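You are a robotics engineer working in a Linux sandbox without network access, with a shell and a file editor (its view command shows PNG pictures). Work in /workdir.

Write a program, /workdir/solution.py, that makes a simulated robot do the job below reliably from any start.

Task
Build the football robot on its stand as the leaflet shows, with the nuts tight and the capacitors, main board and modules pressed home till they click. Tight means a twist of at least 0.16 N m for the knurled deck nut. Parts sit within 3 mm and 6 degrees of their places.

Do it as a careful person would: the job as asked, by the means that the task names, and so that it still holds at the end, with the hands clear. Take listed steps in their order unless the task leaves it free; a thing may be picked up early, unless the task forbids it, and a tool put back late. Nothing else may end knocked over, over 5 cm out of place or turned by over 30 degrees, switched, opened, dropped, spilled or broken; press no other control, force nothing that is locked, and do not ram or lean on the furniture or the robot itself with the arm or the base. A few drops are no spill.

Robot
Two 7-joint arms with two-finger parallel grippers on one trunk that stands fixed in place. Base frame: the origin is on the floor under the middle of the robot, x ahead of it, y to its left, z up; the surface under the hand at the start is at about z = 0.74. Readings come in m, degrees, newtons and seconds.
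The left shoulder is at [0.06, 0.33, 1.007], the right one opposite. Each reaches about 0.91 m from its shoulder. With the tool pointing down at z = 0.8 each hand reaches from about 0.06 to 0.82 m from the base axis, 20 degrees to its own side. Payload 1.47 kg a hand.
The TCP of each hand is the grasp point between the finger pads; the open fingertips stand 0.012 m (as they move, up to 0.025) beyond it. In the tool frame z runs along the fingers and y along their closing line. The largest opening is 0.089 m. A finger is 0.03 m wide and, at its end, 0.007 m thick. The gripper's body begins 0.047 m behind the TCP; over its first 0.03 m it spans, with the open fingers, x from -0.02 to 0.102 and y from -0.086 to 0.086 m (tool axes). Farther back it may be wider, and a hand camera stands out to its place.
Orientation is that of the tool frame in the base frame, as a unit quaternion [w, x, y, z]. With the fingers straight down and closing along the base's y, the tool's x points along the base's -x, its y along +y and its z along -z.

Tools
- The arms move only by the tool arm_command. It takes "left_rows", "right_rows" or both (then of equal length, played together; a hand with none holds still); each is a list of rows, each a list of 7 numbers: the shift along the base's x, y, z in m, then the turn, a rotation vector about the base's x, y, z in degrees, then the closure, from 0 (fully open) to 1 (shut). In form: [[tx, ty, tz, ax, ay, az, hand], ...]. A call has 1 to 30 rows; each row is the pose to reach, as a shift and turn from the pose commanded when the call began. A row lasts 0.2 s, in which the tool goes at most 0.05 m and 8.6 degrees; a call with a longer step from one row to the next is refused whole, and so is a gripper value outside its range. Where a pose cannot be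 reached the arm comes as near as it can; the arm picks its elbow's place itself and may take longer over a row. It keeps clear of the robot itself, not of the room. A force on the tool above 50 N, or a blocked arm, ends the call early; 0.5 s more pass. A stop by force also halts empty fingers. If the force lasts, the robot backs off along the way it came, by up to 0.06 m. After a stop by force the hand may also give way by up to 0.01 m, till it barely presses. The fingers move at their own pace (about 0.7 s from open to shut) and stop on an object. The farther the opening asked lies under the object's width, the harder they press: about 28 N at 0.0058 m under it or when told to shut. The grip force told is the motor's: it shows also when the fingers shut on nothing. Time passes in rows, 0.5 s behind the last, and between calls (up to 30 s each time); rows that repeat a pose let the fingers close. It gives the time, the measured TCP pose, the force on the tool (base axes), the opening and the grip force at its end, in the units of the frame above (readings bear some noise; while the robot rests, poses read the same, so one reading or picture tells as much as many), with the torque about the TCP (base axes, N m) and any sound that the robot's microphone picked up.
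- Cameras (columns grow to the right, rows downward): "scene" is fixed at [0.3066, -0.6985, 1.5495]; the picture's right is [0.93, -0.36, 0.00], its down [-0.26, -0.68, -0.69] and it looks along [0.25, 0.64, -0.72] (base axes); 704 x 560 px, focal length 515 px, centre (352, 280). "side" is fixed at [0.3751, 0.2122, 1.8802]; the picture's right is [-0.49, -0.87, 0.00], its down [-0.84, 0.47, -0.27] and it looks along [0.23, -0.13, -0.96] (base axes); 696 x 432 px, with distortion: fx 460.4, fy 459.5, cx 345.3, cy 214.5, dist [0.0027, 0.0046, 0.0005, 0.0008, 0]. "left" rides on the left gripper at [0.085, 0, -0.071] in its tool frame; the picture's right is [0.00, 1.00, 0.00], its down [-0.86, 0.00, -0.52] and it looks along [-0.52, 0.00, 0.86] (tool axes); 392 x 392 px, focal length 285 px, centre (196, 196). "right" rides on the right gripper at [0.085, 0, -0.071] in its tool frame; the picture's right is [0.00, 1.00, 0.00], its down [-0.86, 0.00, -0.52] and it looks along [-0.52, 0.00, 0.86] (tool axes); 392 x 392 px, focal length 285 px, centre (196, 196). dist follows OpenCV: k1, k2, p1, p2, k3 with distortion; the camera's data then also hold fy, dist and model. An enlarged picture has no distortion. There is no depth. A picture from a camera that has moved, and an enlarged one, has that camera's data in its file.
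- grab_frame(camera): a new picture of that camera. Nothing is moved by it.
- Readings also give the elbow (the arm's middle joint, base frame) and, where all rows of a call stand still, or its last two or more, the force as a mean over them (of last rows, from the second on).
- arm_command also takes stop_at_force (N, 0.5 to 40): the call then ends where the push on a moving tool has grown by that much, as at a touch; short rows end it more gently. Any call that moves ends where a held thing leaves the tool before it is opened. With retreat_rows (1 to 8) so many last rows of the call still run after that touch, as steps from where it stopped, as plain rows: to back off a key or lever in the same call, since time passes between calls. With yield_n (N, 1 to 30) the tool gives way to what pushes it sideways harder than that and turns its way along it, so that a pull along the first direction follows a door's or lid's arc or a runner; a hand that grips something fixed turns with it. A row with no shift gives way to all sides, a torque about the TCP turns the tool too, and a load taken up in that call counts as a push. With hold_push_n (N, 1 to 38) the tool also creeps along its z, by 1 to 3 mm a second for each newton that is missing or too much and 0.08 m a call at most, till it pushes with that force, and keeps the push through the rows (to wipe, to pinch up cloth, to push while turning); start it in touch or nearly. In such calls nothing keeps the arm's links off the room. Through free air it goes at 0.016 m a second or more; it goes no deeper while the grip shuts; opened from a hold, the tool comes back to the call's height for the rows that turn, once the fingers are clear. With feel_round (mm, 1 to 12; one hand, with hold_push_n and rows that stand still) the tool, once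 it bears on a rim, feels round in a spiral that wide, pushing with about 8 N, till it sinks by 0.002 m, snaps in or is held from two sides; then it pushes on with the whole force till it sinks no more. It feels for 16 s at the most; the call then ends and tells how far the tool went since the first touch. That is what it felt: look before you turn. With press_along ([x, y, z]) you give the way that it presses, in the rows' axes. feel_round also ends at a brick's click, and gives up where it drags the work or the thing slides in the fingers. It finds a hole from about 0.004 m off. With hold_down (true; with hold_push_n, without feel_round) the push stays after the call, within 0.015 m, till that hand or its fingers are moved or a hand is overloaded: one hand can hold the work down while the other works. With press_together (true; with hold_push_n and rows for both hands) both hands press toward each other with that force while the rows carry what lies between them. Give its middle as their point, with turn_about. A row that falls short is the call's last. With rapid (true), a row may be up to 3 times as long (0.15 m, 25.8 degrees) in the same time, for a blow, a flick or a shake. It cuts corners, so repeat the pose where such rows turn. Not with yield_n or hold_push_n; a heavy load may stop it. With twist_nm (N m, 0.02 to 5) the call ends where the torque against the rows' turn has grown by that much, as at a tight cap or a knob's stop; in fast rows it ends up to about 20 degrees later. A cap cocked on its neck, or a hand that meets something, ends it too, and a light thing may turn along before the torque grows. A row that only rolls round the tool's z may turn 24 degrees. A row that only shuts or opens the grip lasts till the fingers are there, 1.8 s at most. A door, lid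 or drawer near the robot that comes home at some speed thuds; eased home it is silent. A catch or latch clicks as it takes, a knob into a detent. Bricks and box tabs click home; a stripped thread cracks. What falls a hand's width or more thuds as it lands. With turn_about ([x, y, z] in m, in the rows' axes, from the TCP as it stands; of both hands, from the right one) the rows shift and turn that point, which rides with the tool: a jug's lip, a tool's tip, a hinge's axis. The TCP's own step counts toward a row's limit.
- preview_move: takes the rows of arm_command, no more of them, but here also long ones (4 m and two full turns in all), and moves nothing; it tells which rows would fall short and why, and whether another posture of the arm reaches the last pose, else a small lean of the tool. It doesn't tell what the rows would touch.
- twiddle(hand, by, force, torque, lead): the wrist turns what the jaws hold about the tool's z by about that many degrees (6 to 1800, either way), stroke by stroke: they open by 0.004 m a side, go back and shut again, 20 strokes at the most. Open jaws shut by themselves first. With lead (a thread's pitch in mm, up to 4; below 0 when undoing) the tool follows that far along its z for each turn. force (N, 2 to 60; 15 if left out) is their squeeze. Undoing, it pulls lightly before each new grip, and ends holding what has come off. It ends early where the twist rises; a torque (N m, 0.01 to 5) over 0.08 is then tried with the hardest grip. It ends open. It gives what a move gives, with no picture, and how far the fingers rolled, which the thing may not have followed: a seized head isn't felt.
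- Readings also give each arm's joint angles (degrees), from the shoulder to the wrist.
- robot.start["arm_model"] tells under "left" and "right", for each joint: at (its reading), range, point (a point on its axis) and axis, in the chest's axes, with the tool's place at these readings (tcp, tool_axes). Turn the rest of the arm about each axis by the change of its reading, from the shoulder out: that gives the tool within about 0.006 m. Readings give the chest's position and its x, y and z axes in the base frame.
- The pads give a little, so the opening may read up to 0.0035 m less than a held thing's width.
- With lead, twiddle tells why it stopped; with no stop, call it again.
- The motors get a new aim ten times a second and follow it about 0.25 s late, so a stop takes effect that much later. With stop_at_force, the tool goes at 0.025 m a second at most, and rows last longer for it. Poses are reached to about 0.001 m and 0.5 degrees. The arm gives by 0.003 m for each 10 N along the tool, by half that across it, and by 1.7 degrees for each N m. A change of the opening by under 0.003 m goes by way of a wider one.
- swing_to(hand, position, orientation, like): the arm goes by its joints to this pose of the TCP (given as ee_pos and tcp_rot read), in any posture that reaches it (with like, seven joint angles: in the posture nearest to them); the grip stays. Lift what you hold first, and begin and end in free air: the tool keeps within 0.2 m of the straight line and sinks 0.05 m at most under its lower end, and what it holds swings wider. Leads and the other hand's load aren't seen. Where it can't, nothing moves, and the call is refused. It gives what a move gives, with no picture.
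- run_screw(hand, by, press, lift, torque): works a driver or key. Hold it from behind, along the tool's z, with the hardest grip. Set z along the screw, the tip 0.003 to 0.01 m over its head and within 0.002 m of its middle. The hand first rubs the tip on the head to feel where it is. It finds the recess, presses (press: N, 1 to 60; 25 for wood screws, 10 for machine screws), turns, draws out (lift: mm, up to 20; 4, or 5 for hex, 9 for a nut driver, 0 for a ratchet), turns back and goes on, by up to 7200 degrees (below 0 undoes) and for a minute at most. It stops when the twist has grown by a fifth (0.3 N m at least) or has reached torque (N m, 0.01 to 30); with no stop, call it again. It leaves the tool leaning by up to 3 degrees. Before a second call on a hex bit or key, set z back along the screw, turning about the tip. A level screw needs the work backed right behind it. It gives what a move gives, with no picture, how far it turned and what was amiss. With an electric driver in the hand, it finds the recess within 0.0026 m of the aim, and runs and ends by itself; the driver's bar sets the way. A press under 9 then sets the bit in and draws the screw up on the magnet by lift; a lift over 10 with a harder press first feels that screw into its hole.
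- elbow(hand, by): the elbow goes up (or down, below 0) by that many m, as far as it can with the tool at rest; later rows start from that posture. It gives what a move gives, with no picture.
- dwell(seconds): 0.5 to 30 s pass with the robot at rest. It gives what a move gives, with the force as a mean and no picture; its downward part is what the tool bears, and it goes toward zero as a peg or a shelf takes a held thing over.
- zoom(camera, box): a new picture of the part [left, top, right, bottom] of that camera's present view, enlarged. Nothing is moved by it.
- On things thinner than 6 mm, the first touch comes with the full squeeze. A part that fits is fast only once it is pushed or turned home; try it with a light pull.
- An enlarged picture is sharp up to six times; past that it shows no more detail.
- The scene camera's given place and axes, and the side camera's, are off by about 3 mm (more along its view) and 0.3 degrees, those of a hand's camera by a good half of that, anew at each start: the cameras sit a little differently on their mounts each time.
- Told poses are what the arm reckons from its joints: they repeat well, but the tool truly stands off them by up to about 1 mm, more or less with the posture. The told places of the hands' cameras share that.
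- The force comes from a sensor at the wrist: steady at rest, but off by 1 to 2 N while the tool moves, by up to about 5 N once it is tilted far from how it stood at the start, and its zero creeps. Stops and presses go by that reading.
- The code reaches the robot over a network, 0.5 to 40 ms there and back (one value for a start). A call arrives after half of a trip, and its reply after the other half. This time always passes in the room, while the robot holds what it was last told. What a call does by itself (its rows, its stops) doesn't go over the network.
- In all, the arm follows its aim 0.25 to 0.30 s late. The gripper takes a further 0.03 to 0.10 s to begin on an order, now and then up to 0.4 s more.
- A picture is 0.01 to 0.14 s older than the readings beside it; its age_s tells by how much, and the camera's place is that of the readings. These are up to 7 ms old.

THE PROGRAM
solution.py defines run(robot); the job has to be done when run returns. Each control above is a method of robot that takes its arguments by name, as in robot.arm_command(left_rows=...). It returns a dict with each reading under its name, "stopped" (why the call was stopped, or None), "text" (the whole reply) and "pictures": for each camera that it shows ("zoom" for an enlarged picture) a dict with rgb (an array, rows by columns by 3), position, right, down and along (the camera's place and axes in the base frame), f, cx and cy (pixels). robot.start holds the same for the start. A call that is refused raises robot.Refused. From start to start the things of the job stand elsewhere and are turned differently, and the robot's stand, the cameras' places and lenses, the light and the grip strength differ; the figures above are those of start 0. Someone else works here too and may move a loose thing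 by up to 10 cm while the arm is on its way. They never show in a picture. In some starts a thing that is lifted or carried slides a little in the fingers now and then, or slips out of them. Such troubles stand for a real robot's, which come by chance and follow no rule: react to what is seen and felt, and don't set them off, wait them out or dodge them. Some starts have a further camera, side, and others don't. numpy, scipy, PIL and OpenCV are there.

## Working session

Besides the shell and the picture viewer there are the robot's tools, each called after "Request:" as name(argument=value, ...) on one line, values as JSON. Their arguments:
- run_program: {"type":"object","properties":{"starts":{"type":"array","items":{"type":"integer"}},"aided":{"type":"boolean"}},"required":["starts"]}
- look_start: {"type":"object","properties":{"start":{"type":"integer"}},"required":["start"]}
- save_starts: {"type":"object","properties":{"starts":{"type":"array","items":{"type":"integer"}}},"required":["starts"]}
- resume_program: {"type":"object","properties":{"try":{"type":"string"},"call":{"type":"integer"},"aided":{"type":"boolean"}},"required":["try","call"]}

Start 0 reads:
time: 0.0
left_ee_pos: [0.3557, 0.1637, 1.1087]
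left_tcp_rot: [-0.001, 0.0, 1.0, 0.001]
left_wrist_force: [0.0, 0.0, 0.0]
left_wrist_torque: [0.0, 0.0, 0.0]
left_opening: 0.0888
left_finger_force: 0.0
left_joint angles: [61.1, -29.1, -23.0, 118.4, -10.9, 88.9, -139.0]
left_elbow: [0.0291, 0.428, 1.2861]
right_ee_pos: [0.4403, -0.1408, 1.034]
right_tcp_rot: [0.0, 0.0, 1.0, -0.001]
right_wrist_force: [0.0, 0.0, 0.0]
right_wrist_torque: [0.0, 0.0, 0.0]
right_opening: 0.0888
right_finger_force: 0.1
right_joint angles: [83.4, -17.3, -50.2, 116.7, -13.7, 75.1, -141.8]
right_elbow: [0.0941, -0.389, 1.2971]
chest position: [0.0, 0.0, 1.007]
chest axes: [[1.0, -0.0002, 0.0], [0.0002, 1.0, 0.0], [0.0, 0.0, 1.0]]
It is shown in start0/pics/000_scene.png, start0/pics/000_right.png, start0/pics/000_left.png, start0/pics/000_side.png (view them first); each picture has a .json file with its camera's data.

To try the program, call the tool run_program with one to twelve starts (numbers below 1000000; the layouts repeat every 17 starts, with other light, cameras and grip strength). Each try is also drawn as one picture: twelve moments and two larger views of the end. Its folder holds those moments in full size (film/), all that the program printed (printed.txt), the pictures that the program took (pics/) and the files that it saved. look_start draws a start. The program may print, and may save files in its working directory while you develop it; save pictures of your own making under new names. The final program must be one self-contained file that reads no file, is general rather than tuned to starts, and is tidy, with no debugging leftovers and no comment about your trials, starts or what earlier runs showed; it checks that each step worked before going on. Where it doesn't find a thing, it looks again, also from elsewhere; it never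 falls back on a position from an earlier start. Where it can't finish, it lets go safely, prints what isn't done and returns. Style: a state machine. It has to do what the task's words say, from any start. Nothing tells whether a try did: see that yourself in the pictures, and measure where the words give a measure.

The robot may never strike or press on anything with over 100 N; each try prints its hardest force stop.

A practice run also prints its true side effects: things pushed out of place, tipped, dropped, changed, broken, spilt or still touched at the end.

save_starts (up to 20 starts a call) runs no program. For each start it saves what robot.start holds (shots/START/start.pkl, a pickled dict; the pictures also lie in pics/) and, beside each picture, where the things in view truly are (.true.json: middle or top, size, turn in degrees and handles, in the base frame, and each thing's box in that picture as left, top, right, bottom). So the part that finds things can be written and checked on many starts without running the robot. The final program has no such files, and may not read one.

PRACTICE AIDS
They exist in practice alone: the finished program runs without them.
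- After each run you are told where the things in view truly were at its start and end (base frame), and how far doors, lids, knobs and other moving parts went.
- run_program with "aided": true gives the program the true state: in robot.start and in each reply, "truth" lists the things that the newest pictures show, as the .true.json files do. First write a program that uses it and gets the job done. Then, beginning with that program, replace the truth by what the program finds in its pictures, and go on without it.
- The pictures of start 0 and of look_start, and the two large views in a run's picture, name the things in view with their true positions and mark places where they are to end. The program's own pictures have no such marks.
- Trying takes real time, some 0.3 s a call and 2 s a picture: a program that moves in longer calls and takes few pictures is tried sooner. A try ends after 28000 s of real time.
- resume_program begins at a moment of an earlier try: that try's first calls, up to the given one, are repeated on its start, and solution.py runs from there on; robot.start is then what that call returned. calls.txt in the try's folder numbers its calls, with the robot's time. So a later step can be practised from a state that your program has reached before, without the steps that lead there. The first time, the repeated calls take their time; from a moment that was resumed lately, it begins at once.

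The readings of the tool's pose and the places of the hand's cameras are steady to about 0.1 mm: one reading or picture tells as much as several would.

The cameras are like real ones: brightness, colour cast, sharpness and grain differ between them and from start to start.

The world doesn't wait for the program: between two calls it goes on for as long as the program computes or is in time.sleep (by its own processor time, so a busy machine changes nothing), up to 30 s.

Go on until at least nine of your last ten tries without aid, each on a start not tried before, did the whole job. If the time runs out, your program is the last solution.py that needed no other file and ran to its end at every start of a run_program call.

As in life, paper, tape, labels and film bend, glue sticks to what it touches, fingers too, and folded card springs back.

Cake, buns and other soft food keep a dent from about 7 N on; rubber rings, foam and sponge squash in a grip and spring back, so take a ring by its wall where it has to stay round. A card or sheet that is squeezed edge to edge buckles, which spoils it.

```bash
cd /workdir; ls -laR . | head -60; for f in start0/pics/*.json; do echo $f; cat $f; echo; done; nproc; python3 -c "import cv2, scipy, numpy; print(cv2.__version__, scipy.__version__, numpy.__version__)"; pip list 2>/dev/null
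```

```text
.:
total 16
drwxr-xr-x  4 agent agent 4096 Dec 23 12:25 .
drwxr-xr-x 22 root  root  4096 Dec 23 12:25 ..
drwxr-xr-x  2 agent agent 4096 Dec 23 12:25 pics
drwxr-xr-x  3 agent agent 4096 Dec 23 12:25 start0

./pics:
total 8
drwxr-xr-x 2 agent agent 4096 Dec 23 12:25 .
drwxr-xr-x 4 agent agent 4096 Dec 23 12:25 ..

./start0:
total 12
drwxr-xr-x 3 agent agent 4096 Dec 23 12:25 .
drwxr-xr-x 4 agent agent 4096 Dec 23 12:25 ..
drwxr-xr-x 2 agent agent 4096 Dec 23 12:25 pics

./start0/pics:
total 1560
drwxr-xr-x 2 agent agent   4096 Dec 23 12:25 .
drwxr-xr-x 3 agent agent   4096 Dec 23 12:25 ..
-rw-r--r-- 1 agent agent    191 Jan  1  1970 000_left.json
-rw-r--r-- 1 agent agent 251505 Jan  1  1970 000_left.png
-rw-r--r-- 1 agent agent    197 Jan  1  1970 000_right.json
-rw-r--r-- 1 agent agent 206853 Jan  1  1970 000_right.png
-rw-r--r-- 1 agent agent    199 Jan  1  1970 000_scene.json
-rw-r--r-- 1 agent agent 632014 Jan  1  1970 000_scene.png
-rw-r--r-- 1 agent agent    272 Jan  1  1970 000_side.json
-rw-r--r-- 1 agent agent 472395 Jan  1  1970 000_side.png
start0/pics/000_left.json
{"position": [0.2717, 0.1627, 1.1787], "right": [-0.0013, 1.0, 0.0], "down": [0.8571, 0.001, 0.5152], "along": [0.5152, 0.0007, -0.8571], "f": 285.1, "cx": 196.0, "cy": 196.0, "age_s": 0.038}
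start0/pics/000_right.json
{"position": [0.3557, -0.142, 1.1039], "right": [-0.0012, 1.0, -0.0023], "down": [0.8565, 0.0022, 0.5161], "along": [0.5161, -0.0014, -0.8565], "f": 285.1, "cx": 196.0, "cy": 196.0, "age_s": 0.031}
start0/pics/000_scene.json
{"position": [0.3066, -0.6985, 1.5495], "right": [0.9328, -0.3604, 0.0], "down": [-0.2611, -0.6757, -0.6894], "along": [0.2485, 0.6431, -0.7243], "f": 515.2, "cx": 352.0, "cy": 280.0, "age_s": 0.041}
start0/pics/000_side.json
{"position": [0.3751, 0.2122, 1.8802], "right": [-0.491, -0.8712, 0.0], "down": [-0.84, 0.4734, -0.2652], "along": [0.231, -0.1302, -0.9642], "f": 460.4, "cx": 345.3, "cy": 214.5, "fy": 459.5, "dist": [0.0027, 0.0046, 0.0005, 0.0008, 0], "model": "radial", "age_s": 0.098}
2
4.12.0 1.16.1 2.3.5
```

View /workdir/start0/pics/000_scene.png

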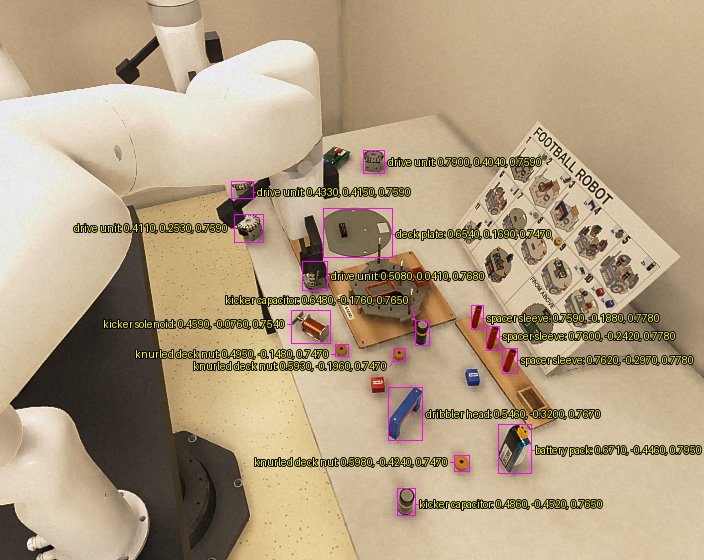

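View /workdir/start0/pics/000_right.png

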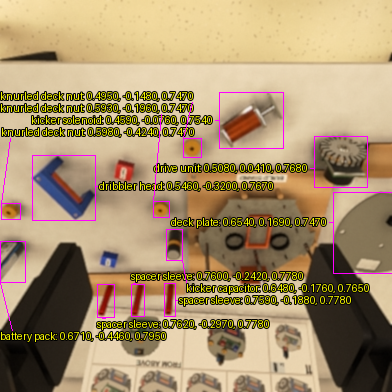

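View /workdir/start0/pics/000_left.png

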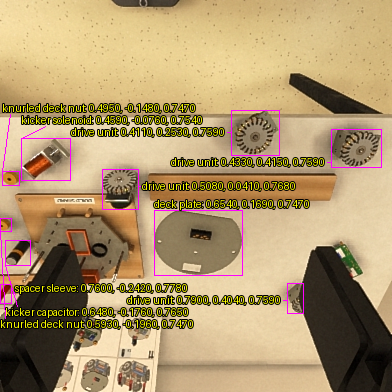

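View /workdir/start0/pics/000_side.png

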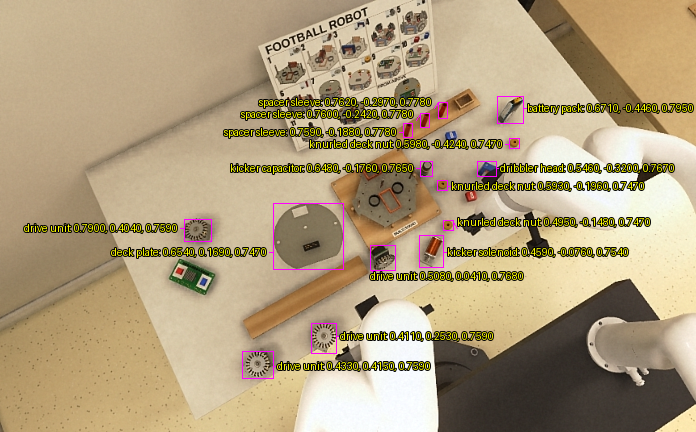

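Request:
save_starts(starts=[0,1,2,3,4,5,6,7,8,9,10,11,12,13,14,15,16])

```text
shots/0: start.pkl, pics/000_scene.true.json, pics/000_right.true.json, pics/000_left.true.json, pics/000_side.true.json
shots/1: start.pkl, pics/000_scene.true.json, pics/000_right.true.json, pics/000_left.true.json, pics/000_side.true.json
shots/2: start.pkl, pics/000_scene.true.json, pics/000_right.true.json, pics/000_left.true.json, pics/000_side.true.json
shots/3: start.pkl, pics/000_scene.true.json, pics/000_right.true.json, pics/000_left.true.json, pics/000_side.true.json
shots/4: start.pkl, pics/000_scene.true.json, pics/000_right.true.json, pics/000_left.true.json, pics/000_side.true.json
shots/5: start.pkl, pics/000_scene.true.json, pics/000_right.true.json, pics/000_left.true.json, pics/000_side.true.json
shots/6: start.pkl, pics/000_scene.true.json, pics/000_right.true.json, pics/000_left.true.json, pics/000_side.true.json
shots/7: start.pkl, pics/000_scene.true.json, pics/000_right.true.json, pics/000_left.true.json, pics/000_side.true.json
shots/8: start.pkl, pics/000_scene.true.json, pics/000_right.true.json, pics/000_left.true.json, pics/000_side.true.json
shots/9: start.pkl, pics/000_scene.true.json, pics/000_right.true.json, pics/000_left.true.json, pics/000_side.true.json
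shots/10: start.pkl, pics/000_scene.true.json, pics/000_right.true.json, pics/000_left.true.json, pics/000_side.true.json
shots/11: start.pkl, pics/000_scene.true.json, pics/000_right.true.json, pics/000_left.true.json, pics/000_side.true.json
shots/12: start.pkl, pics/000_scene.true.json, pics/000_right.true.json, pics/000_left.true.json, pics/000_side.true.json
shots/13: start.pkl, pics/000_scene.true.json, pics/000_right.true.json, pics/000_left.true.json, pics/000_side.true.json
shots/14: start.pkl, pics/000_scene.true.json, pics/000_right.true.json, pics/000_left.true.json, pics/000_side.true.json
shots/15: start.pkl, pics/000_scene.true.json, pics/000_right.true.json, pics/000_left.true.json, pics/000_side.true.json
shots/16: start.pkl, pics/000_scene.true.json, pics/000_right.true.json, pics/000_left.true.json, pics/000_side.true.json
```

```bash
cd /workdir; ls shots/0 shots/0/pics; python3 -c "
import json
d=json.load(open('shots/0/pics/000_side.true.json'))
print(type(d))
for t in (d if isinstance(d,list) else d.items()): print(t)
"; python3 -c "
import pickle
d=pickle.load(open('shots/0/start.pkl','rb'))
for k,v in d.items():
    if k=='pictures': print({c:{kk:(vv.shape if kk=='rgb' else type(vv)) for kk,vv in p.items()} for c,p in v.items()})
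    else: print(k, repr(v)[:2500])
"
```

```text
shots/0:
pics
start.pkl

shots/0/pics:
000_left.json
000_left.png
000_left.true.json
000_right.json
000_right.png
000_right.true.json
000_scene.json
000_scene.png
000_scene.true.json
000_side.json
000_side.png
000_side.true.json
<class 'dict'>
('time_s', 0.0)
('things', [{'name': 'drive unit', 'centre': [0.79, 0.404, 0.759], 'size': [0.04, 0.057, 0.064], 'yaw': 60.0, 'tilt': 95, 'foot_top_z': [0.736, 0.782], 'box': [184, 219, 211, 241]}, {'name': 'drive unit', 'centre': [0.433, 0.415, 0.759], 'size': [0.04, 0.057, 0.064], 'yaw': 88.0, 'tilt': 95, 'foot_top_z': [0.736, 0.782], 'box': [242, 351, 273, 378]}, {'name': 'drive unit', 'centre': [0.508, 0.041, 0.768], 'size': [0.04, 0.057, 0.064], 'yaw': 179.0, 'tilt': 13, 'foot_top_z': [0.733, 0.804], 'box': [370, 245, 395, 270]}, {'name': 'drive unit', 'centre': [0.411, 0.253, 0.759], 'size': [0.04, 0.057, 0.064], 'yaw': 127.0, 'tilt': 95, 'foot_top_z': [0.736, 0.782], 'box': [311, 323, 336, 353]}, {'name': 'kicker solenoid', 'centre': [0.459, -0.076, 0.754], 'size': [0.034, 0.071, 0.028], 'yaw': -147.0, 'tilt': 0, 'foot_top_z': [0.74, 0.768], 'box': [419, 235, 443, 267]}, {'name': 'dribbler head', 'centre': [0.546, -0.32, 0.767], 'size': [0.076, 0.016, 0.054], 'yaw': 32.0, 'tilt': 0, 'foot_top_z': [0.74, 0.794], 'box': [477, 161, 496, 176]}, {'name': 'spacer sleeve', 'centre': [0.759, -0.188, 0.778], 'size': [0.013, 0.013, 0.058], 'yaw': -88.0, 'tilt': 0, 'foot_top_z': [0.749, 0.807], 'box': [403, 123, 412, 137]}, {'name': 'spacer sleeve', 'centre': [0.76, -0.242, 0.778], 'size': [0.013, 0.013, 0.058], 'yaw': -88.0, 'tilt': 0, 'foot_top_z': [0.749, 0.807], 'box': [420, 113, 429, 127]}, {'name': 'spacer sleeve', 'centre': [0.762, -0.297, 0.778], 'size': [0.013, 0.013, 0.058], 'yaw':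 -88.0, 'tilt': 0, 'foot_top_z': [0.749, 0.807], 'box': [438, 102, 447, 118]}, {'name': 'deck plate', 'centre': [0.654, 0.169, 0.747], 'size': [0.175, 0.157, 0.015], 'yaw': -101.0, 'tilt': 0, 'foot_top_z': [0.74, 0.755], 'box': [273, 203, 343, 269]}, {'name': 'battery pack', 'centre': [0.671, -0.446, 0.795], 'size': [0.034, 0.019, 0.11], 'yaw': -90.0, 'tilt': 0, 'foot_top_z': [0.74, 0.85], 'box': [497, 96, 523, 123]}, {'name': 'kicker capacitor', 'centre': [0.486, -0.452, 0.765], 'size': [0.022, 0.022, 0.05], 'yaw': -101.0, 'tilt': 0, 'foot_top_z': [0.74, 0.79]}, {'name': 'kicker capacitor', 'centre': [0.648, -0.176, 0.765], 'size': [0.022, 0.022, 0.05], 'yaw': -56.0, 'tilt': 0, 'foot_top_z': [0.74, 0.79], 'box': [420, 161, 432, 176]}, {'name': 'knurled deck nut', 'centre': [0.598, -0.424, 0.747], 'size': [0.023, 0.023, 0.014], 'yaw': 134.0, 'tilt': 0, 'foot_top_z': [0.74, 0.754], 'box': [509, 138, 519, 148]}, {'name': 'knurled deck nut', 'centre': [0.593, -0.196, 0.747], 'size': [0.023, 0.023, 0.014], 'yaw': 66.0, 'tilt': 0, 'foot_top_z': [0.74, 0.754], 'box': [437, 180, 447, 190]}, {'name': 'knurled deck nut', 'centre': [0.495, -0.148, 0.747], 'size': [0.023, 0.023, 0.014], 'yaw': -116.0, 'tilt': 0, 'foot_top_z': [0.74, 0.754], 'box': [443, 220, 453, 230]}])
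stopped None
text 'time: 0.0\nleft_ee_pos: [0.3557, 0.1637, 1.1087]\nleft_tcp_rot: [-0.001, 0.0, 1.0, 0.001]\nleft_wrist_force: [0.0, 0.0, 0.0]\nleft_wrist_torque: [0.0, 0.0, 0.0]\nleft_opening: 0.0888\nleft_finger_force: 0.0\nleft_joint angles: [61.1, -29.1, -23.0, 118.4, -10.9, 88.9, -139.0]\nleft_elbow: [0.0291, 0.428, 1.2861]\nright_ee_pos: [0.4403, -0.1408, 1.034]\nright_tcp_rot: [0.0, 0.0, 1.0, -0.001]\nright_wrist_force: [0.0, 0.0, 0.0]\nright_wrist_torque: [0.0, 0.0, 0.0]\nright_opening: 0.0888\nright_finger_force: 0.1\nright_joint angles: [83.4, -17.3, -50.2, 116.7, -13.7, 75.1, -141.8]\nright_elbow: [0.0941, -0.389, 1.2971]\nchest position: [0.0, 0.0, 1.007]\nchest axes: [[1.0, -0.0002, 0.0], [0.0002, 1.0, 0.0], [0.0, 0.0, 1.0]]'
time 0.0
left_ee_pos [0.3557, 0.1637, 1.1087]
left_tcp_rot [-0.001, 0.0, 1.0, 0.001]
left_wrist_force [0.0, 0.0, 0.0]
left_wrist_torque [0.0, 0.0, 0.0]
left_opening 0.0888
left_finger_force 0.0
left_joint angles [61.1, -29.1, -23.0, 118.4, -10.9, 88.9, -139.0]
left_elbow [0.0291, 0.428, 1.2861]
right_ee_pos [0.4403, -0.1408, 1.034]
right_tcp_rot [0.0, 0.0, 1.0, -0.001]
right_wrist_force [0.0, 0.0, 0.0]
right_wrist_torque [0.0, 0.0, 0.0]
right_opening 0.0888
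right_finger_force 0.1
right_joint angles [83.4, -17.3, -50.2, 116.7, -13.7, 75.1, -141.8]
right_elbow [0.0941, -0.389, 1.2971]
chest position [0.0, 0.0, 1.007]
chest axes [[1.0, -0.0002, 0.0], [0.0002, 1.0, 0.0], [0.0, 0.0, 1.0]]
{'scene': {'position': <class 'numpy.ndarray'>, 'right': <class 'numpy.ndarray'>, 'down': <class 'numpy.ndarray'>, 'along': <class 'numpy.ndarray'>, 'f': <class 'float'>, 'cx': <class 'float'>, 'cy': <class 'float'>, 'age_s': <class 'float'>, 'rgb': (560, 704, 3)}, 'right': {'position': <class 'numpy.ndarray'>, 'right': <class 'numpy.ndarray'>, 'down': <class 'numpy.ndarray'>, 'along': <class 'numpy.ndarray'>, 'f': <class 'float'>, 'cx': <class 'float'>, 'cy': <class 'float'>, 'age_s': <class 'float'>, 'rgb': (392, 392, 3)}, 'left': {'position': <class 'numpy.ndarray'>, 'right': <class 'numpy.ndarray'>, 'down': <class 'numpy.ndarray'>, 'along': <class 'numpy.ndarray'>, 'f': <class 'float'>, 'cx': <class 'float'>, 'cy': <class 'float'>, 'age_s': <class 'float'>, 'rgb': (392, 392, 3)}, 'side': {'position': <class 'numpy.ndarray'>, 'right': <class 'numpy.ndarray'>, 'down': <class 'numpy.ndarray'>, 'along': <class 'numpy.ndarray'>, 'f': <class 'float'>, 'cx': <class 'float'>, 'cy': <class 'float'>, 'fy': <class 'float'>, 'dist': <class 'numpy.ndarray'>, 'model': <class 'str'>, 'age_s': <class 'float'>, 'rgb': (432, 696, 3)}}
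arm_model {'left': {'at': [61.06, -29.14, -22.95, 118.35, -10.93, 88.95, -139.01], 'range': [[-175.0, 175.0], [-116.0, 118.0], [-175.0, 175.0], [-3.0, 181.0], [-175.0, 175.0], [-95.0, 178.0], [-175.0, 175.0]], 'point': [[0.06, 0.33, 0.0], [0.06, 0.33, 0.0], [-0.009, 0.4549, 0.2559], [0.0293, 0.4278, 0.2795], [0.2986, 0.2133, 0.3486], [0.2986, 0.2133, 0.3486], [0.3559, 0.1636, 0.2515]], 'axis': [[0.0, 0.0, -1.0], [0.8751, 0.4839, 0.0], [0.2356, -0.4261, -0.8734], [0.641, 0.7437, -0.1899], [-0.7548, 0.6557, 0.0202], [0.6558, 0.7549, -0.0003], [0.0016, -0.0009, 1.0]], 'slides': [False, False, False, False, False, False, False], 'tcp': [0.3556, 0.1637, 0.1017], 'tool_axes': [[-1.0, -0.0001, 0.0016], [-0.0001, 1.0, 0.0009], [-0.0016, 0.0009, -1.0]]}, 'right': {'at': [83.41, -17.32, -50.2, 116.71, -13.73, 75.07, -141.85], 'range': [[-175.0, 175.0], [-116.0, 118.0], [-175.0, 175.0], [-3.0, 181.0], [-175.0, 175.0], [-95.0, 178.0], [-175.0, 175.0]], 'point': [[0.06, -0.33, 0.0], [0.06, -0.33, 0.0], [0.05, -0.4166, 0.2797], [0.0937, -0.3894, 0.2897], [0.3806, -0.1875, 0.2738], [0.3806, -0.1875, 0.2738], [0.4403, -0.1406, 0.1767]], 'axis': [[0.0, 0.0, 1.0], [-0.9934, 0.1147, 0.0], [-0.0341, -0.2957, 0.9547], [-0.5518, 0.802, 0.2287], [0.7597, 0.5965, -0.2589], [-0.6177, 0.7864, -0.0006], [-0.0006, -0.0013, -1.0]], 'slides': [False, False, False, False, False, False, False], 'tcp': [0.4402, -0.1408, 0.0269], 'tool_axes': [[-1.0, 0.0, 0.0006], [0.0, 1.0, -0.0013], [-0.0006, -0.0013, -1.0]]}}
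```

```bash
cd /workdir; cat > solution.py <<'EOF'
import numpy as np
def run(robot):
    print(robot.start.get('truth'))
    r = robot.zoom(camera='side', box=[255,0,445,160])
    print(r['text'])
    print({k:(v if k!='rgb' else v.shape) for k,v in r['pictures']['zoom'].items()})
    r = robot.zoom(camera='scene', box=[440,110,690,360])
    r = robot.zoom(camera='scene', box=[320,240,460,360])
    r = robot.zoom(camera='side', box=[325,150,445,255])
    r = robot.grab_frame(camera='right')
    print(r['text'])
    r = robot.arm_command(right_rows=[[0,0,0.01,0,0,0,0]])
    print(r['text']); print(r.keys(), r['pictures'].keys())
EOF
python3 - <<'EOF'
from PIL import Image
ims=[Image.open(f'/workdir/shots/{i}/pics/000_scene.png') for i in range(17)]
print([i.size for i in ims])
import os
print([os.path.exists(f'/workdir/shots/{i}/pics/000_side.png') for i in range(17)])
import json
for i in range(17):
    d=json.load(open(f'/workdir/shots/{i}/pics/000_scene.json')); s=json.load(open(f'/workdir/shots/{i}/pics/000_side.json'));l=json.load(open(f'/workdir/shots/{i}/pics/000_left.json'))
    print(i,d['position'],d['along'],d['f'],'dist' in d, s['position'], l['f'], l.get('dist'))
EOF
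```

```text
[(704, 560), (704, 560), (704, 560), (704, 560), (704, 560), (704, 560), (704, 560), (704, 560), (704, 560), (704, 560), (704, 560), (704, 560), (704, 560), (704, 560), (704, 560), (704, 560), (704, 560)]
[True, True, True, True, True, True, True, True, True, True, True, True, True, True, True, True, True]
0 [0.3066, -0.6985, 1.5495] [0.2485, 0.6431, -0.7243] 515.2 False [0.3751, 0.2122, 1.8802] 285.1 None
1 [0.3453, -0.9729, 1.5034] [0.1633, 0.7263, -0.6676] 663.7 False [0.0945, -0.2427, 1.9031] 285.1 None
2 [-0.019, -0.6913, 1.9733] [0.318, 0.5072, -0.801] 769.3 False [0.3148, 0.0678, 1.9424] 285.1 None
3 [0.1922, -0.6473, 1.7671] [0.2538, 0.4593, -0.8513] 595.8 False [0.0178, -0.0496, 1.9184] 285.1 None
4 [0.3702, -0.9137, 1.45] [0.1423, 0.765, -0.6281] 599.8 False [0.9093, -0.3121, 2.2371] 285.1 None
5 [0.284, -0.9514, 1.4063] [0.1805, 0.7801, -0.599] 627.4 False [0.7066, -0.0621, 1.8939] 285.1 None
6 [0.4456, -0.7796, 1.5078] [0.0029, 0.734, -0.6791] 513.3 False [0.1052, 0.2664, 1.9444] 285.1 None
7 [0.6388, -0.8528, 1.9803] [-0.1051, 0.5385, -0.8361] 715.7 False [-0.1592, -0.9026, 2.288] 285.1 None
8 [0.8699, -0.9133, 1.9165] [-0.2982, 0.5356, -0.7901] 702.4 False [0.1391, -0.1485, 2.2422] 285.1 None
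9 [0.2428, -0.6719, 2.0227] [0.233, 0.5132, -0.826] 690.4 False [0.4954, 0.1434, 1.9771] 285.1 None
10 [0.1381, -0.7427, 2.06] [0.2096, 0.4685, -0.8582] 721.4 False [0.7389, 0.2249, 2.2755] 285.1 None
11 [0.6057, -0.887, 1.5136] [-0.1228, 0.6956, -0.7079] 622.5 False [0.0584, 0.8001, 1.5136] 285.1 None
12 [0.6017, -0.625, 1.6774] [-0.1658, 0.517, -0.8398] 501.7 False [0.2599, 0.1785, 1.9128] 285.1 None
13 [0.6092, 0.6892, 1.6671] [-0.139, -0.5158, -0.8454] 530.3 False [0.0822, -0.3059, 2.1674] 285.1 None
14 [0.196, -1.1824, 1.5578] [0.285, 0.7855, -0.5494] 769.3 False [0.7369, -0.0183, 2.2246] 285.1 None
15 [0.1945, 0.6875, 1.5306] [0.2363, -0.7066, -0.667] 613.1 False [0.119, 0.2184, 2.2063] 285.1 None
16 [0.3632, -0.8017, 1.5136] [0.1616, 0.6886, -0.7069] 617.4 False [0.3636, 0.0211, 1.9573] 285.1 None
```

Request:
run_program(starts=[0], aided=true)

```text
start 0: the program ran to its end; ended at 1 s after 6 calls; force stops 0; side effects: none; picture: runs/002_start0/film.png
truly, at the start (base frame, m): drive unit middle [0.79, 0.404, 0.759], turned 60.0 degrees; drive unit middle [0.433, 0.415, 0.759], turned 88.0 degrees; drive unit middle [0.508, 0.041, 0.768], turned 179.0 degrees; drive unit middle [0.411, 0.253, 0.759], turned 127.0 degrees; kicker solenoid middle [0.459, -0.076, 0.754], turned -147.0 degrees; dribbler head middle [0.546, -0.32, 0.767], turned 32.0 degrees; spacer sleeve middle [0.759, -0.188, 0.778], turned -88.0 degrees; spacer sleeve middle [0.76, -0.242, 0.778], turned -88.0 degrees; spacer sleeve middle [0.762, -0.297, 0.778], turned -88.0 degrees; deck plate middle [0.654, 0.169, 0.747], turned -101.0 degrees; battery pack middle [0.671, -0.446, 0.795], turned -90.0 degrees; kicker capacitor middle [0.486, -0.452, 0.765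], turned -101.0 degrees; kicker capacitor middle [0.648, -0.176, 0.765], turned -56.0 degrees; knurled deck nut middle [0.598, -0.424, 0.747], turned 134.0 degrees; knurled deck nut middle [0.593, -0.196, 0.747], turned 66.0 degrees; knurled deck nut middle [0.495, -0.148, 0.747], turned -116.0 degrees
truly, at the end (base frame, m): drive unit middle [0.79, 0.404, 0.759], turned 60.0 degrees; drive unit middle [0.433, 0.415, 0.759], turned 88.0 degrees; drive unit middle [0.508, 0.041, 0.768], turned 179.0 degrees; drive unit middle [0.411, 0.253, 0.759], turned 127.0 degrees; kicker solenoid middle [0.459, -0.076, 0.754], turned -147.0 degrees; dribbler head middle [0.546, -0.32, 0.767], turned 32.0 degrees; spacer sleeve middle [0.759, -0.188, 0.778], turned -88.0 degrees; spacer sleeve middle [0.76, -0.242, 0.778], turned -88.0 degrees; spacer sleeve middle [0.762, -0.297, 0.778], turned -88.0 degrees; deck plate middle [0.654, 0.169, 0.747], turned -101.0 degrees; battery pack middle [0.671, -0.446, 0.795], turned -90.0 degrees; kicker capacitor middle [0.486, -0.452, 0.765], turned -101.0 degrees; kicker capacitor middle [0.648, -0.176, 0.765], turned -56.0 degrees; knurled deck nut middle [0.598, -0.424, 0.747], turned 134.0 degrees; knurled deck nut middle [0.593, -0.196, 0.747], turned 66.0 degrees; knurled deck nut middle [0.495, -0.148, 0.747], turned -116.0 degrees
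[0.175, 0.157, 0.015], 'yaw': -101.0, 'tilt': 0, 'foot_top_z': [0.74, 0.755]}, {'name': 'battery pack', 'centre': [0.671, -0.446, 0.795], 'size': [0.034, 0.019, 0.11], 'yaw': -90.0, 'tilt': 0, 'foot_top_z': [0.74, 0.85]}, {'name': 'kicker capacitor', 'centre': [0.486, -0.452, 0.765], 'size': [0.022, 0.022, 0.05], 'yaw': -101.0, 'tilt': 0, 'foot_top_z': [0.74, 0.79]}, {'name': 'kicker capacitor', 'centre': [0.648, -0.176, 0.765], 'size': [0.022, 0.022, 0.05], 'yaw': -56.0, 'tilt': 0, 'foot_top_z': [0.74, 0.79]}, {'name': 'knurled deck nut', 'centre': [0.598, -0.424, 0.747], 'size': [0.023, 0.023, 0.014], 'yaw': 134.0, 'tilt': 0, 'foot_top_z': [0.74, 0.754]}, {'name': 'knurled deck nut', 'centre': [0.593, -0.196, 0.747], 'size': [0.023, 0.023, 0.014], 'yaw': 66.0, 'tilt': 0, 'foot_top_z': [0.74, 0.754]}, {'name': 'knurled deck nut', 'centre': [0.495, -0.148, 0.747], 'size': [0.023, 0.023, 0.014], 'yaw': -116.0, 'tilt': 0, 'foot_top_z': [0.74, 0.754]}]
2.71 times; it has an f, cx and cy of its own
{'position': array([0.3751, 0.2122, 1.8802]), 'right': array([-0.491 , -0.8712,  0.    ]), 'down': array([-0.84  ,  0.4734, -0.2652]), 'along': array([ 0.231 , -0.1302, -0.9642]), 'f': 1246.7, 'cx': 335.3, 'cy': 581.9, 'age_s': 0.091, 'rgb': (434, 696, 3)}
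taken
time: 0.9
left_ee_pos: [0.3557, 0.1637, 1.1087]
left_tcp_rot: [-0.001, 0.0, 1.0, 0.001]
left_wrist_force: [0.2, -0.1, 0.0]
left_wrist_torque: [0.01, 0.01, 0.0]
left_opening: 0.0888
left_finger_force: 0.0
left_joint angles: [61.1, -29.1, -23.0, 118.3, -10.9, 88.9, -139.0]
left_elbow: [0.0291, 0.428, 1.2861]
right_ee_pos: [0.4403, -0.141, 1.0436]
right_tcp_rot: [0.0, 0.0, 1.0, 0.0]
right_wrist_force: [-0.3, -0.1, -0.4]
right_wrist_torque: [0.01, -0.04, 0.0]
right_opening: 0.0888
right_finger_force: 0.0
right_joint angles: [83.3, -17.5, -49.7, 115.3, -13.6, 76.6, -141.8]
right_elbow: [0.0931, -0.39, 1.2969]
right joints allow a turn about the tool's z of: [320.0, -70.0]
chest position: [0.0, 0.0, 1.007]
chest axes: [[1.0, 0.0, 0.0], [0.0, 1.0, 0.0], [0.0, 0.0, 1.0]]
dict_keys(['stopped', 'text', 'time', 'left_ee_pos', 'left_tcp_rot', 'left_wrist_force', 'left_wrist_torque', 'left_opening', 'left_finger_force', 'left_joint angles', 'left_elbow', 'right_ee_pos', 'right_tcp_rot', 'right_wrist_force', 'right_wrist_torque', 'right_opening', 'right_finger_force', 'right_joint angles', 'right_elbow', "right joints allow a turn about the tool's z of", 'chest position', 'chest axes', 'truth', 'pictures']) dict_keys([])
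```

```bash
cd /workdir; ls runs/002_start0 runs/002_start0/*/; cat runs/002_start0/calls.txt
```

```text
runs/002_start0:
calls.txt
film
film.png
pics
printed.txt
solution.py

runs/002_start0/film/:
00_0s.png
01_0s.png
02_0s.png
03_0s.png
04_0s.png
05_0s.png
06_1s.png
07_1s.png
08_1s.png
09_1s.png
10_1s.png
11_1s.png

runs/002_start0/pics/:
000_left.json
000_left.png
000_right.json
000_right.png
000_scene.json
000_scene.png
000_side.json
000_side.png
001_zoom.json
001_zoom.png
002_zoom.json
002_zoom.png
003_zoom.json
003_zoom.png
004_zoom.json
004_zoom.png
005_right.json
005_right.png
1 0.1 s zoom
2 0.1 s zoom
3 0.1 s zoom
4 0.1 s zoom
5 0.1 s grab_frame
6 0.9 s arm_command
```

View /workdir/runs/002_start0/pics/002_zoom.png

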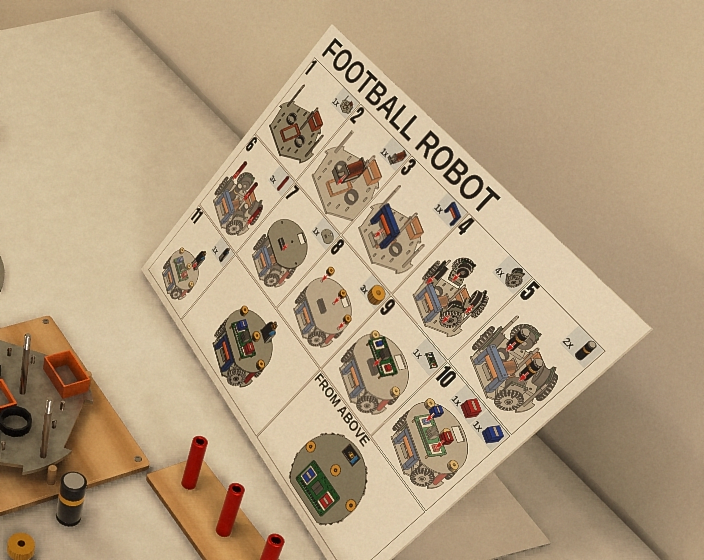

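View /workdir/runs/002_start0/pics/004_zoom.png

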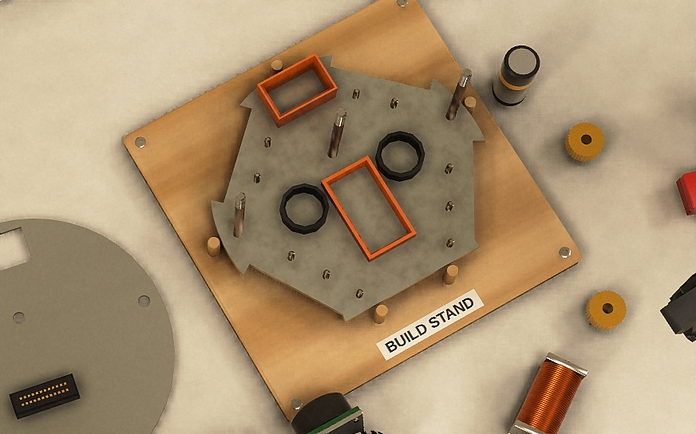

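```bash
mkdir -p /workdir/dev; cd /workdir; cat > dev/base.py <<'EOF'
import numpy as np, cv2
from scipy.spatial.transform import Rotation as Rot
DOWN = np.diag([-1.0, 1.0, -1.0])
def rz(a): return Rot.from_euler('z', a, degrees=True).as_matrix()
def ry(a): return Rot.from_euler('y', a, degrees=True).as_matrix()
def rx(a): return Rot.from_euler('x', a, degrees=True).as_matrix()
def q2m(q): return Rot.from_quat([q[1], q[2], q[3], q[0]]).as_matrix()
def m2q(m):
    q = Rot.from_matrix(m).as_quat(); return [float(q[3]), float(q[0]), float(q[1]), float(q[2])]
class Dev:
    def __init__(s, robot):
        s.r = robot; s.last = robot.start; s.grip = {'left': 0., 'right': 0.}
    def pose(s, h):
        return np.array(s.last[h + '_ee_pos']), q2m(s.last[h + '_tcp_rot'])
    def go(s, h, p=None, R=None, g=None, step=0.04, turn=8, hold=0, **kw):
        p0, R0 = s.pose(h)
        p = p0 if p is None else np.array(p, float); R = R0 if R is None else R
        if g is not None: s.grip[h] = g
        d = p - p0; w = Rot.from_matrix(R @ R0.T).as_rotvec(degrees=True)
        n = max(1, int(np.ceil(max(np.linalg.norm(d) / step, np.linalg.norm(w) / turn))))
        k = 0
        while k < n:
            m = min(n - k, 30 - hold)
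            rows = [[*map(float, d * (i + 1) / n), *map(float, w * (i + 1) / n), s.grip[h]] for i in range(m)]
            k += m
            if k == n: rows += [rows[-1]] * hold
            s.last = s.r.arm_command(**{h + '_rows': rows}, **kw)
            if s.last['stopped']: print('STOP', s.last['stopped']); break
        return s.last
    def zoom(s, cam, box): return s.r.zoom(camera=cam, box=[int(round(b)) for b in box])['pictures']['zoom']
    def grab(s, cam): return s.r.grab_frame(camera=cam)['pictures'][cam]
def project(c, P):
    d = np.asarray(P, float) - c['position']
    z = d @ c['along']
    return np.stack([c['cx'] + c['f'] * (d @ c['right']) / z, c['cy'] + c['f'] * (d @ c['down']) / z], -1)
def ray(c, u, v):
    d = np.array(c['along']) + (u - c['cx']) / c['f'] * np.array(c['right']) + (v - c['cy']) / c['f'] * np.array(c['down'])
    return d / np.linalg.norm(d)
def tri(obs):
    A = np.zeros((3, 3)); b = np.zeros(3)
    for c, u, v in obs:
        d = ray(c, u, v); M = np.eye(3) - np.outer(d, d); A += M; b += M @ np.array(c['position'])
    return np.linalg.solve(A, b)
EOF
python3 - <<'EOF'
import sys,json; sys.path.insert(0,'/workdir/dev')
from base import *
a=json.load(open('/workdir/start0/pics/000_scene.json')); b=json.load(open('/workdir/start0/pics/000_side.json'))
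print(tri([(a,540,121),(b,257,42)]), tri([(a,448,228),(b,299,151)]))
EOF
cat dev/base.py > solution.py; cat >> solution.py <<'EOF'
def run(robot):
    d = Dev(robot)
    d.go('right', [0.66,-0.12,1.10], ry(-14) @ DOWN)
    print(d.last['text'])
    d.grab('right')
    d.go('right', [0.60,-0.12,1.10], ry(-45) @ rz(180) @ DOWN) if False else None
    for j in range(3):
        for i in range(3):
            d.zoom('right', [i*128, 20+j*110, i*128+136, 20+j*110+136])
EOF
```

```text
[1.022284   0.07022644 1.00385218] [0.85266366 0.08209932 0.75652382]
```

Request:
run_program(starts=[0])

```text
start 0: the program ran to its end; ended at 2 s after 11 calls; force stops 0; side effects: none; picture: runs/003_start0/film.png
truly, at the start (base frame, m): drive unit middle [0.79, 0.404, 0.759], turned 60.0 degrees; drive unit middle [0.433, 0.415, 0.759], turned 88.0 degrees; drive unit middle [0.508, 0.041, 0.768], turned 179.0 degrees; drive unit middle [0.411, 0.253, 0.759], turned 127.0 degrees; kicker solenoid middle [0.459, -0.076, 0.754], turned -147.0 degrees; dribbler head middle [0.546, -0.32, 0.767], turned 32.0 degrees; spacer sleeve middle [0.759, -0.188, 0.778], turned -88.0 degrees; spacer sleeve middle [0.76, -0.242, 0.778], turned -88.0 degrees; spacer sleeve middle [0.762, -0.297, 0.778], turned -88.0 degrees; deck plate middle [0.654, 0.169, 0.747], turned -101.0 degrees; battery pack middle [0.671, -0.446, 0.795], turned -90.0 degrees; kicker capacitor middle [0.486, -0.452, 0.765], turned -101.0 degrees; kicker capacitor middle [0.648, -0.176, 0.765], turned -56.0 degrees; knurled deck nut middle [0.598, -0.424, 0.747], turned 134.0 degrees; knurled deck nut middle [0.593, -0.196, 0.747], turned 66.0 degrees; knurled deck nut middle [0.495,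 -0.148, 0.747], turned -116.0 degrees
truly, at the end (base frame, m): drive unit middle [0.79, 0.404, 0.759], turned 60.0 degrees; drive unit middle [0.433, 0.415, 0.759], turned 88.0 degrees; drive unit middle [0.508, 0.041, 0.768], turned 179.0 degrees; drive unit middle [0.411, 0.253, 0.759], turned 127.0 degrees; kicker solenoid middle [0.459, -0.076, 0.754], turned -147.0 degrees; dribbler head middle [0.546, -0.32, 0.767], turned 32.0 degrees; spacer sleeve middle [0.759, -0.188, 0.778], turned -88.0 degrees; spacer sleeve middle [0.76, -0.242, 0.778], turned -88.0 degrees; spacer sleeve middle [0.762, -0.297, 0.778], turned -88.0 degrees; deck plate middle [0.654, 0.169, 0.747], turned -101.0 degrees; battery pack middle [0.671, -0.446, 0.795], turned -90.0 degrees; kicker capacitor middle [0.486, -0.452, 0.765], turned -101.0 degrees; kicker capacitor middle [0.648, -0.176, 0.765], turned -56.0 degrees; knurled deck nut middle [0.598, -0.424, 0.747], turned 134.0 degrees; knurled deck nut middle [0.593, -0.196, 0.747], turned 66.0 degrees; knurled deck nut middle [0.495, -0.148, 0.747], turned -116.0 degrees
time: 1.8
left_ee_pos: [0.3556, 0.1637, 1.1087]
left_tcp_rot: [-0.001, 0.0, 1.0, 0.0]
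left_wrist_force: [0.4, 0.3, 0.0]
left_wrist_torque: [-0.03, 0.04, -0.01]
left_opening: 0.0888
left_finger_force: 0.0
left_joint angles: [61.1, -29.2, -22.9, 118.4, -10.9, 88.9, -139.0]
left_elbow: [0.0291, 0.428, 1.2861]
right_ee_pos: [0.6607, -0.1198, 1.0994]
right_tcp_rot: [0.121, -0.002, 0.993, 0.0]
right_wrist_force: [0.4, 0.6, 0.8]
right_wrist_torque: [-0.09, 0.06, -0.01]
right_opening: 0.0888
right_finger_force: 0.1
right_joint angles: [56.6, 31.5, -54.6, 68.7, 23.5, 77.8, -173.0]
right_elbow: [0.1939, -0.2039, 1.2409]
right joints allow a turn about the tool's z of: [360.0, 0.0]
chest position: [0.0001, 0.0001, 1.007]
chest axes: [[1.0, 0.0001, -0.0001], [-0.0001, 1.0, -0.0001], [0.0001, 0.0001, 1.0]]
```

```bash
cd /workdir; cat > dev/mont.py <<'EOF'
import sys, cv2, numpy as np
def mont(files, cols, out, size=None, label=True):
    ims=[cv2.imread(f) if isinstance(f,str) else f for f in files]
    if size: ims=[cv2.resize(i,(size,int(i.shape[0]*size/i.shape[1])),interpolation=cv2.INTER_AREA if size<i.shape[1] else cv2.INTER_CUBIC) for i in ims]
    h=max(i.shape[0] for i in ims); w=max(i.shape[1] for i in ims)
    rows=(len(ims)+cols-1)//cols
    M=np.zeros((rows*h,cols*w,3),np.uint8)
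    for k,i in enumerate(ims):
        i=i.copy()
        if label and isinstance(files[k],str): cv2.putText(i,files[k].split('/')[-1][:-4],(3,12),0,0.4,(0,255,255),1)
        M[k//cols*h:k//cols*h+i.shape[0],k%cols*w:k%cols*w+i.shape[1]]=i
    cv2.imwrite(out,M)
if __name__=='__main__':
    mont(sys.argv[3:], int(sys.argv[1]), '/tmp/m.png', int(sys.argv[2]) or None)
EOF
python3 dev/mont.py 3 0 runs/003_start0/pics/00[2-9]_zoom.png runs/003_start0/pics/010_zoom.png; python3 -c "
import cv2; m=cv2.imread('/tmp/m.png'); cv2.imwrite('/tmp/m.png',m[::-1,::-1])"
```

```text
(no output)
```

View /tmp/m.png

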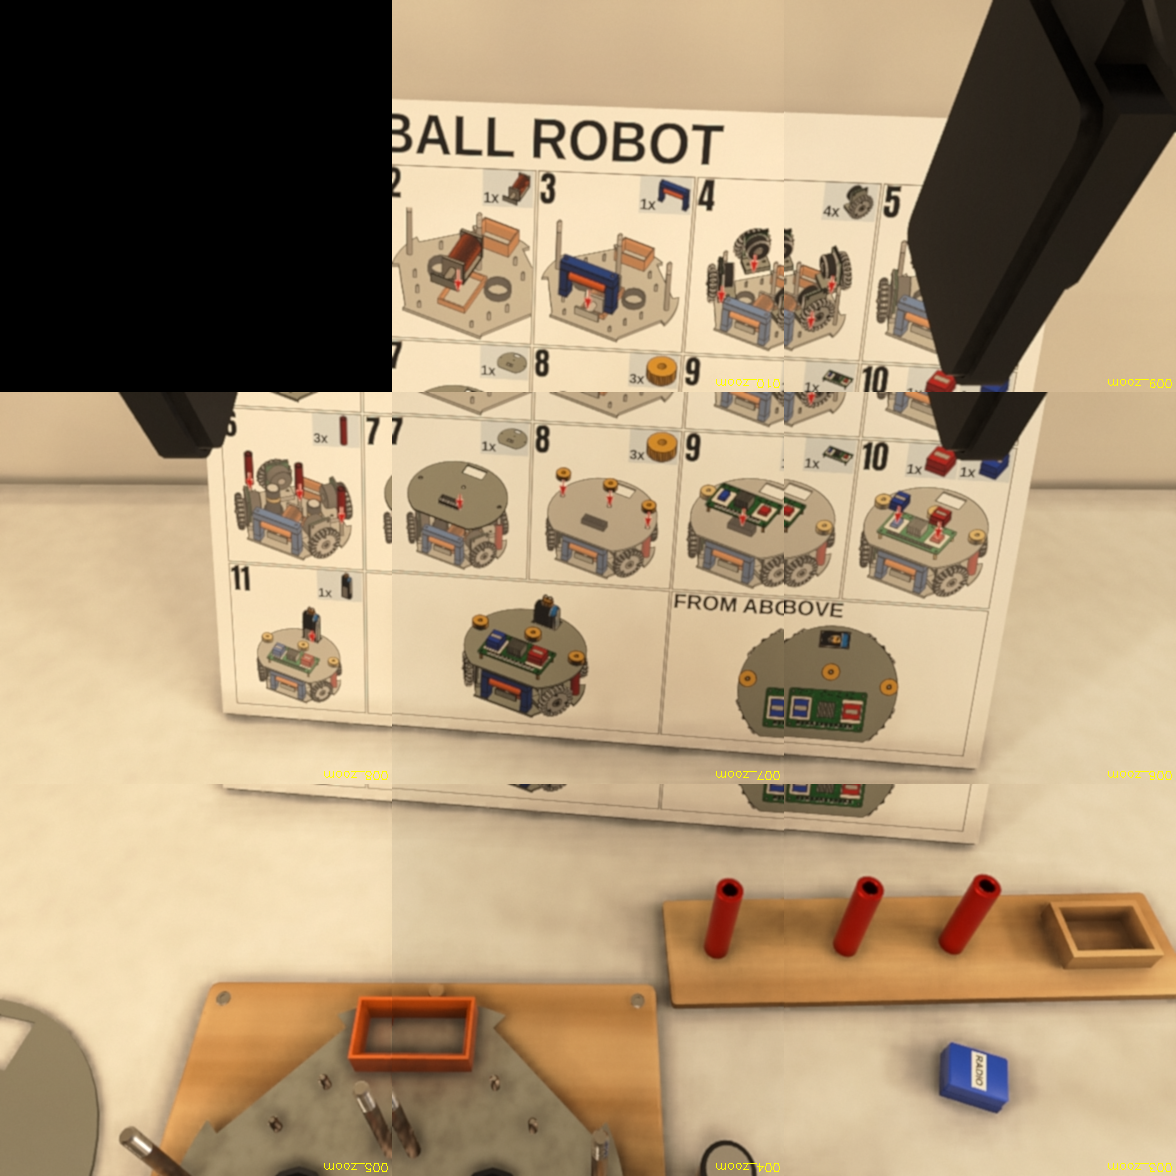

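```bash
cd /workdir; cat > dev/ortho.py <<'EOF'
import sys,pickle,json; sys.path.insert(0,'/workdir/dev')
from base import *
from mont import mont
def ortho(c,z=0.74,x0=0.3,x1=1.0,y0=-0.6,y1=0.6,res=0.002):
    xs=np.arange(x1,x0,-res); ys=np.arange(y1,y0,-res)
    P=np.stack([*np.meshgrid(xs,ys,indexing='ij'),np.full((len(xs),len(ys)),z)],-1)
    uv=project(c,P).astype(np.float32)
    return cv2.remap(c['rgb'],uv[...,0]-.5,uv[...,1]-.5,cv2.INTER_CUBIC)[...,::-1].copy()
if __name__=='__main__':
    ims=[]
    for i in map(int,sys.argv[1:]):
        s=pickle.load(open(f'/workdir/shots/{i}/start.pkl','rb'))
        im=ortho(s['pictures']['side']); cv2.putText(im,str(i),(5,20),0,0.7,(0,0,255),2); ims.append(im)
    mont(ims,3,'/tmp/m.png')
EOF
python3 dev/ortho.py 0 1 2 3 4 5 6 7 8; cp /tmp/m.png /tmp/m1.png; python3 dev/ortho.py 9 10 11 12 13 14 15 16
```

```text
(no output)
```

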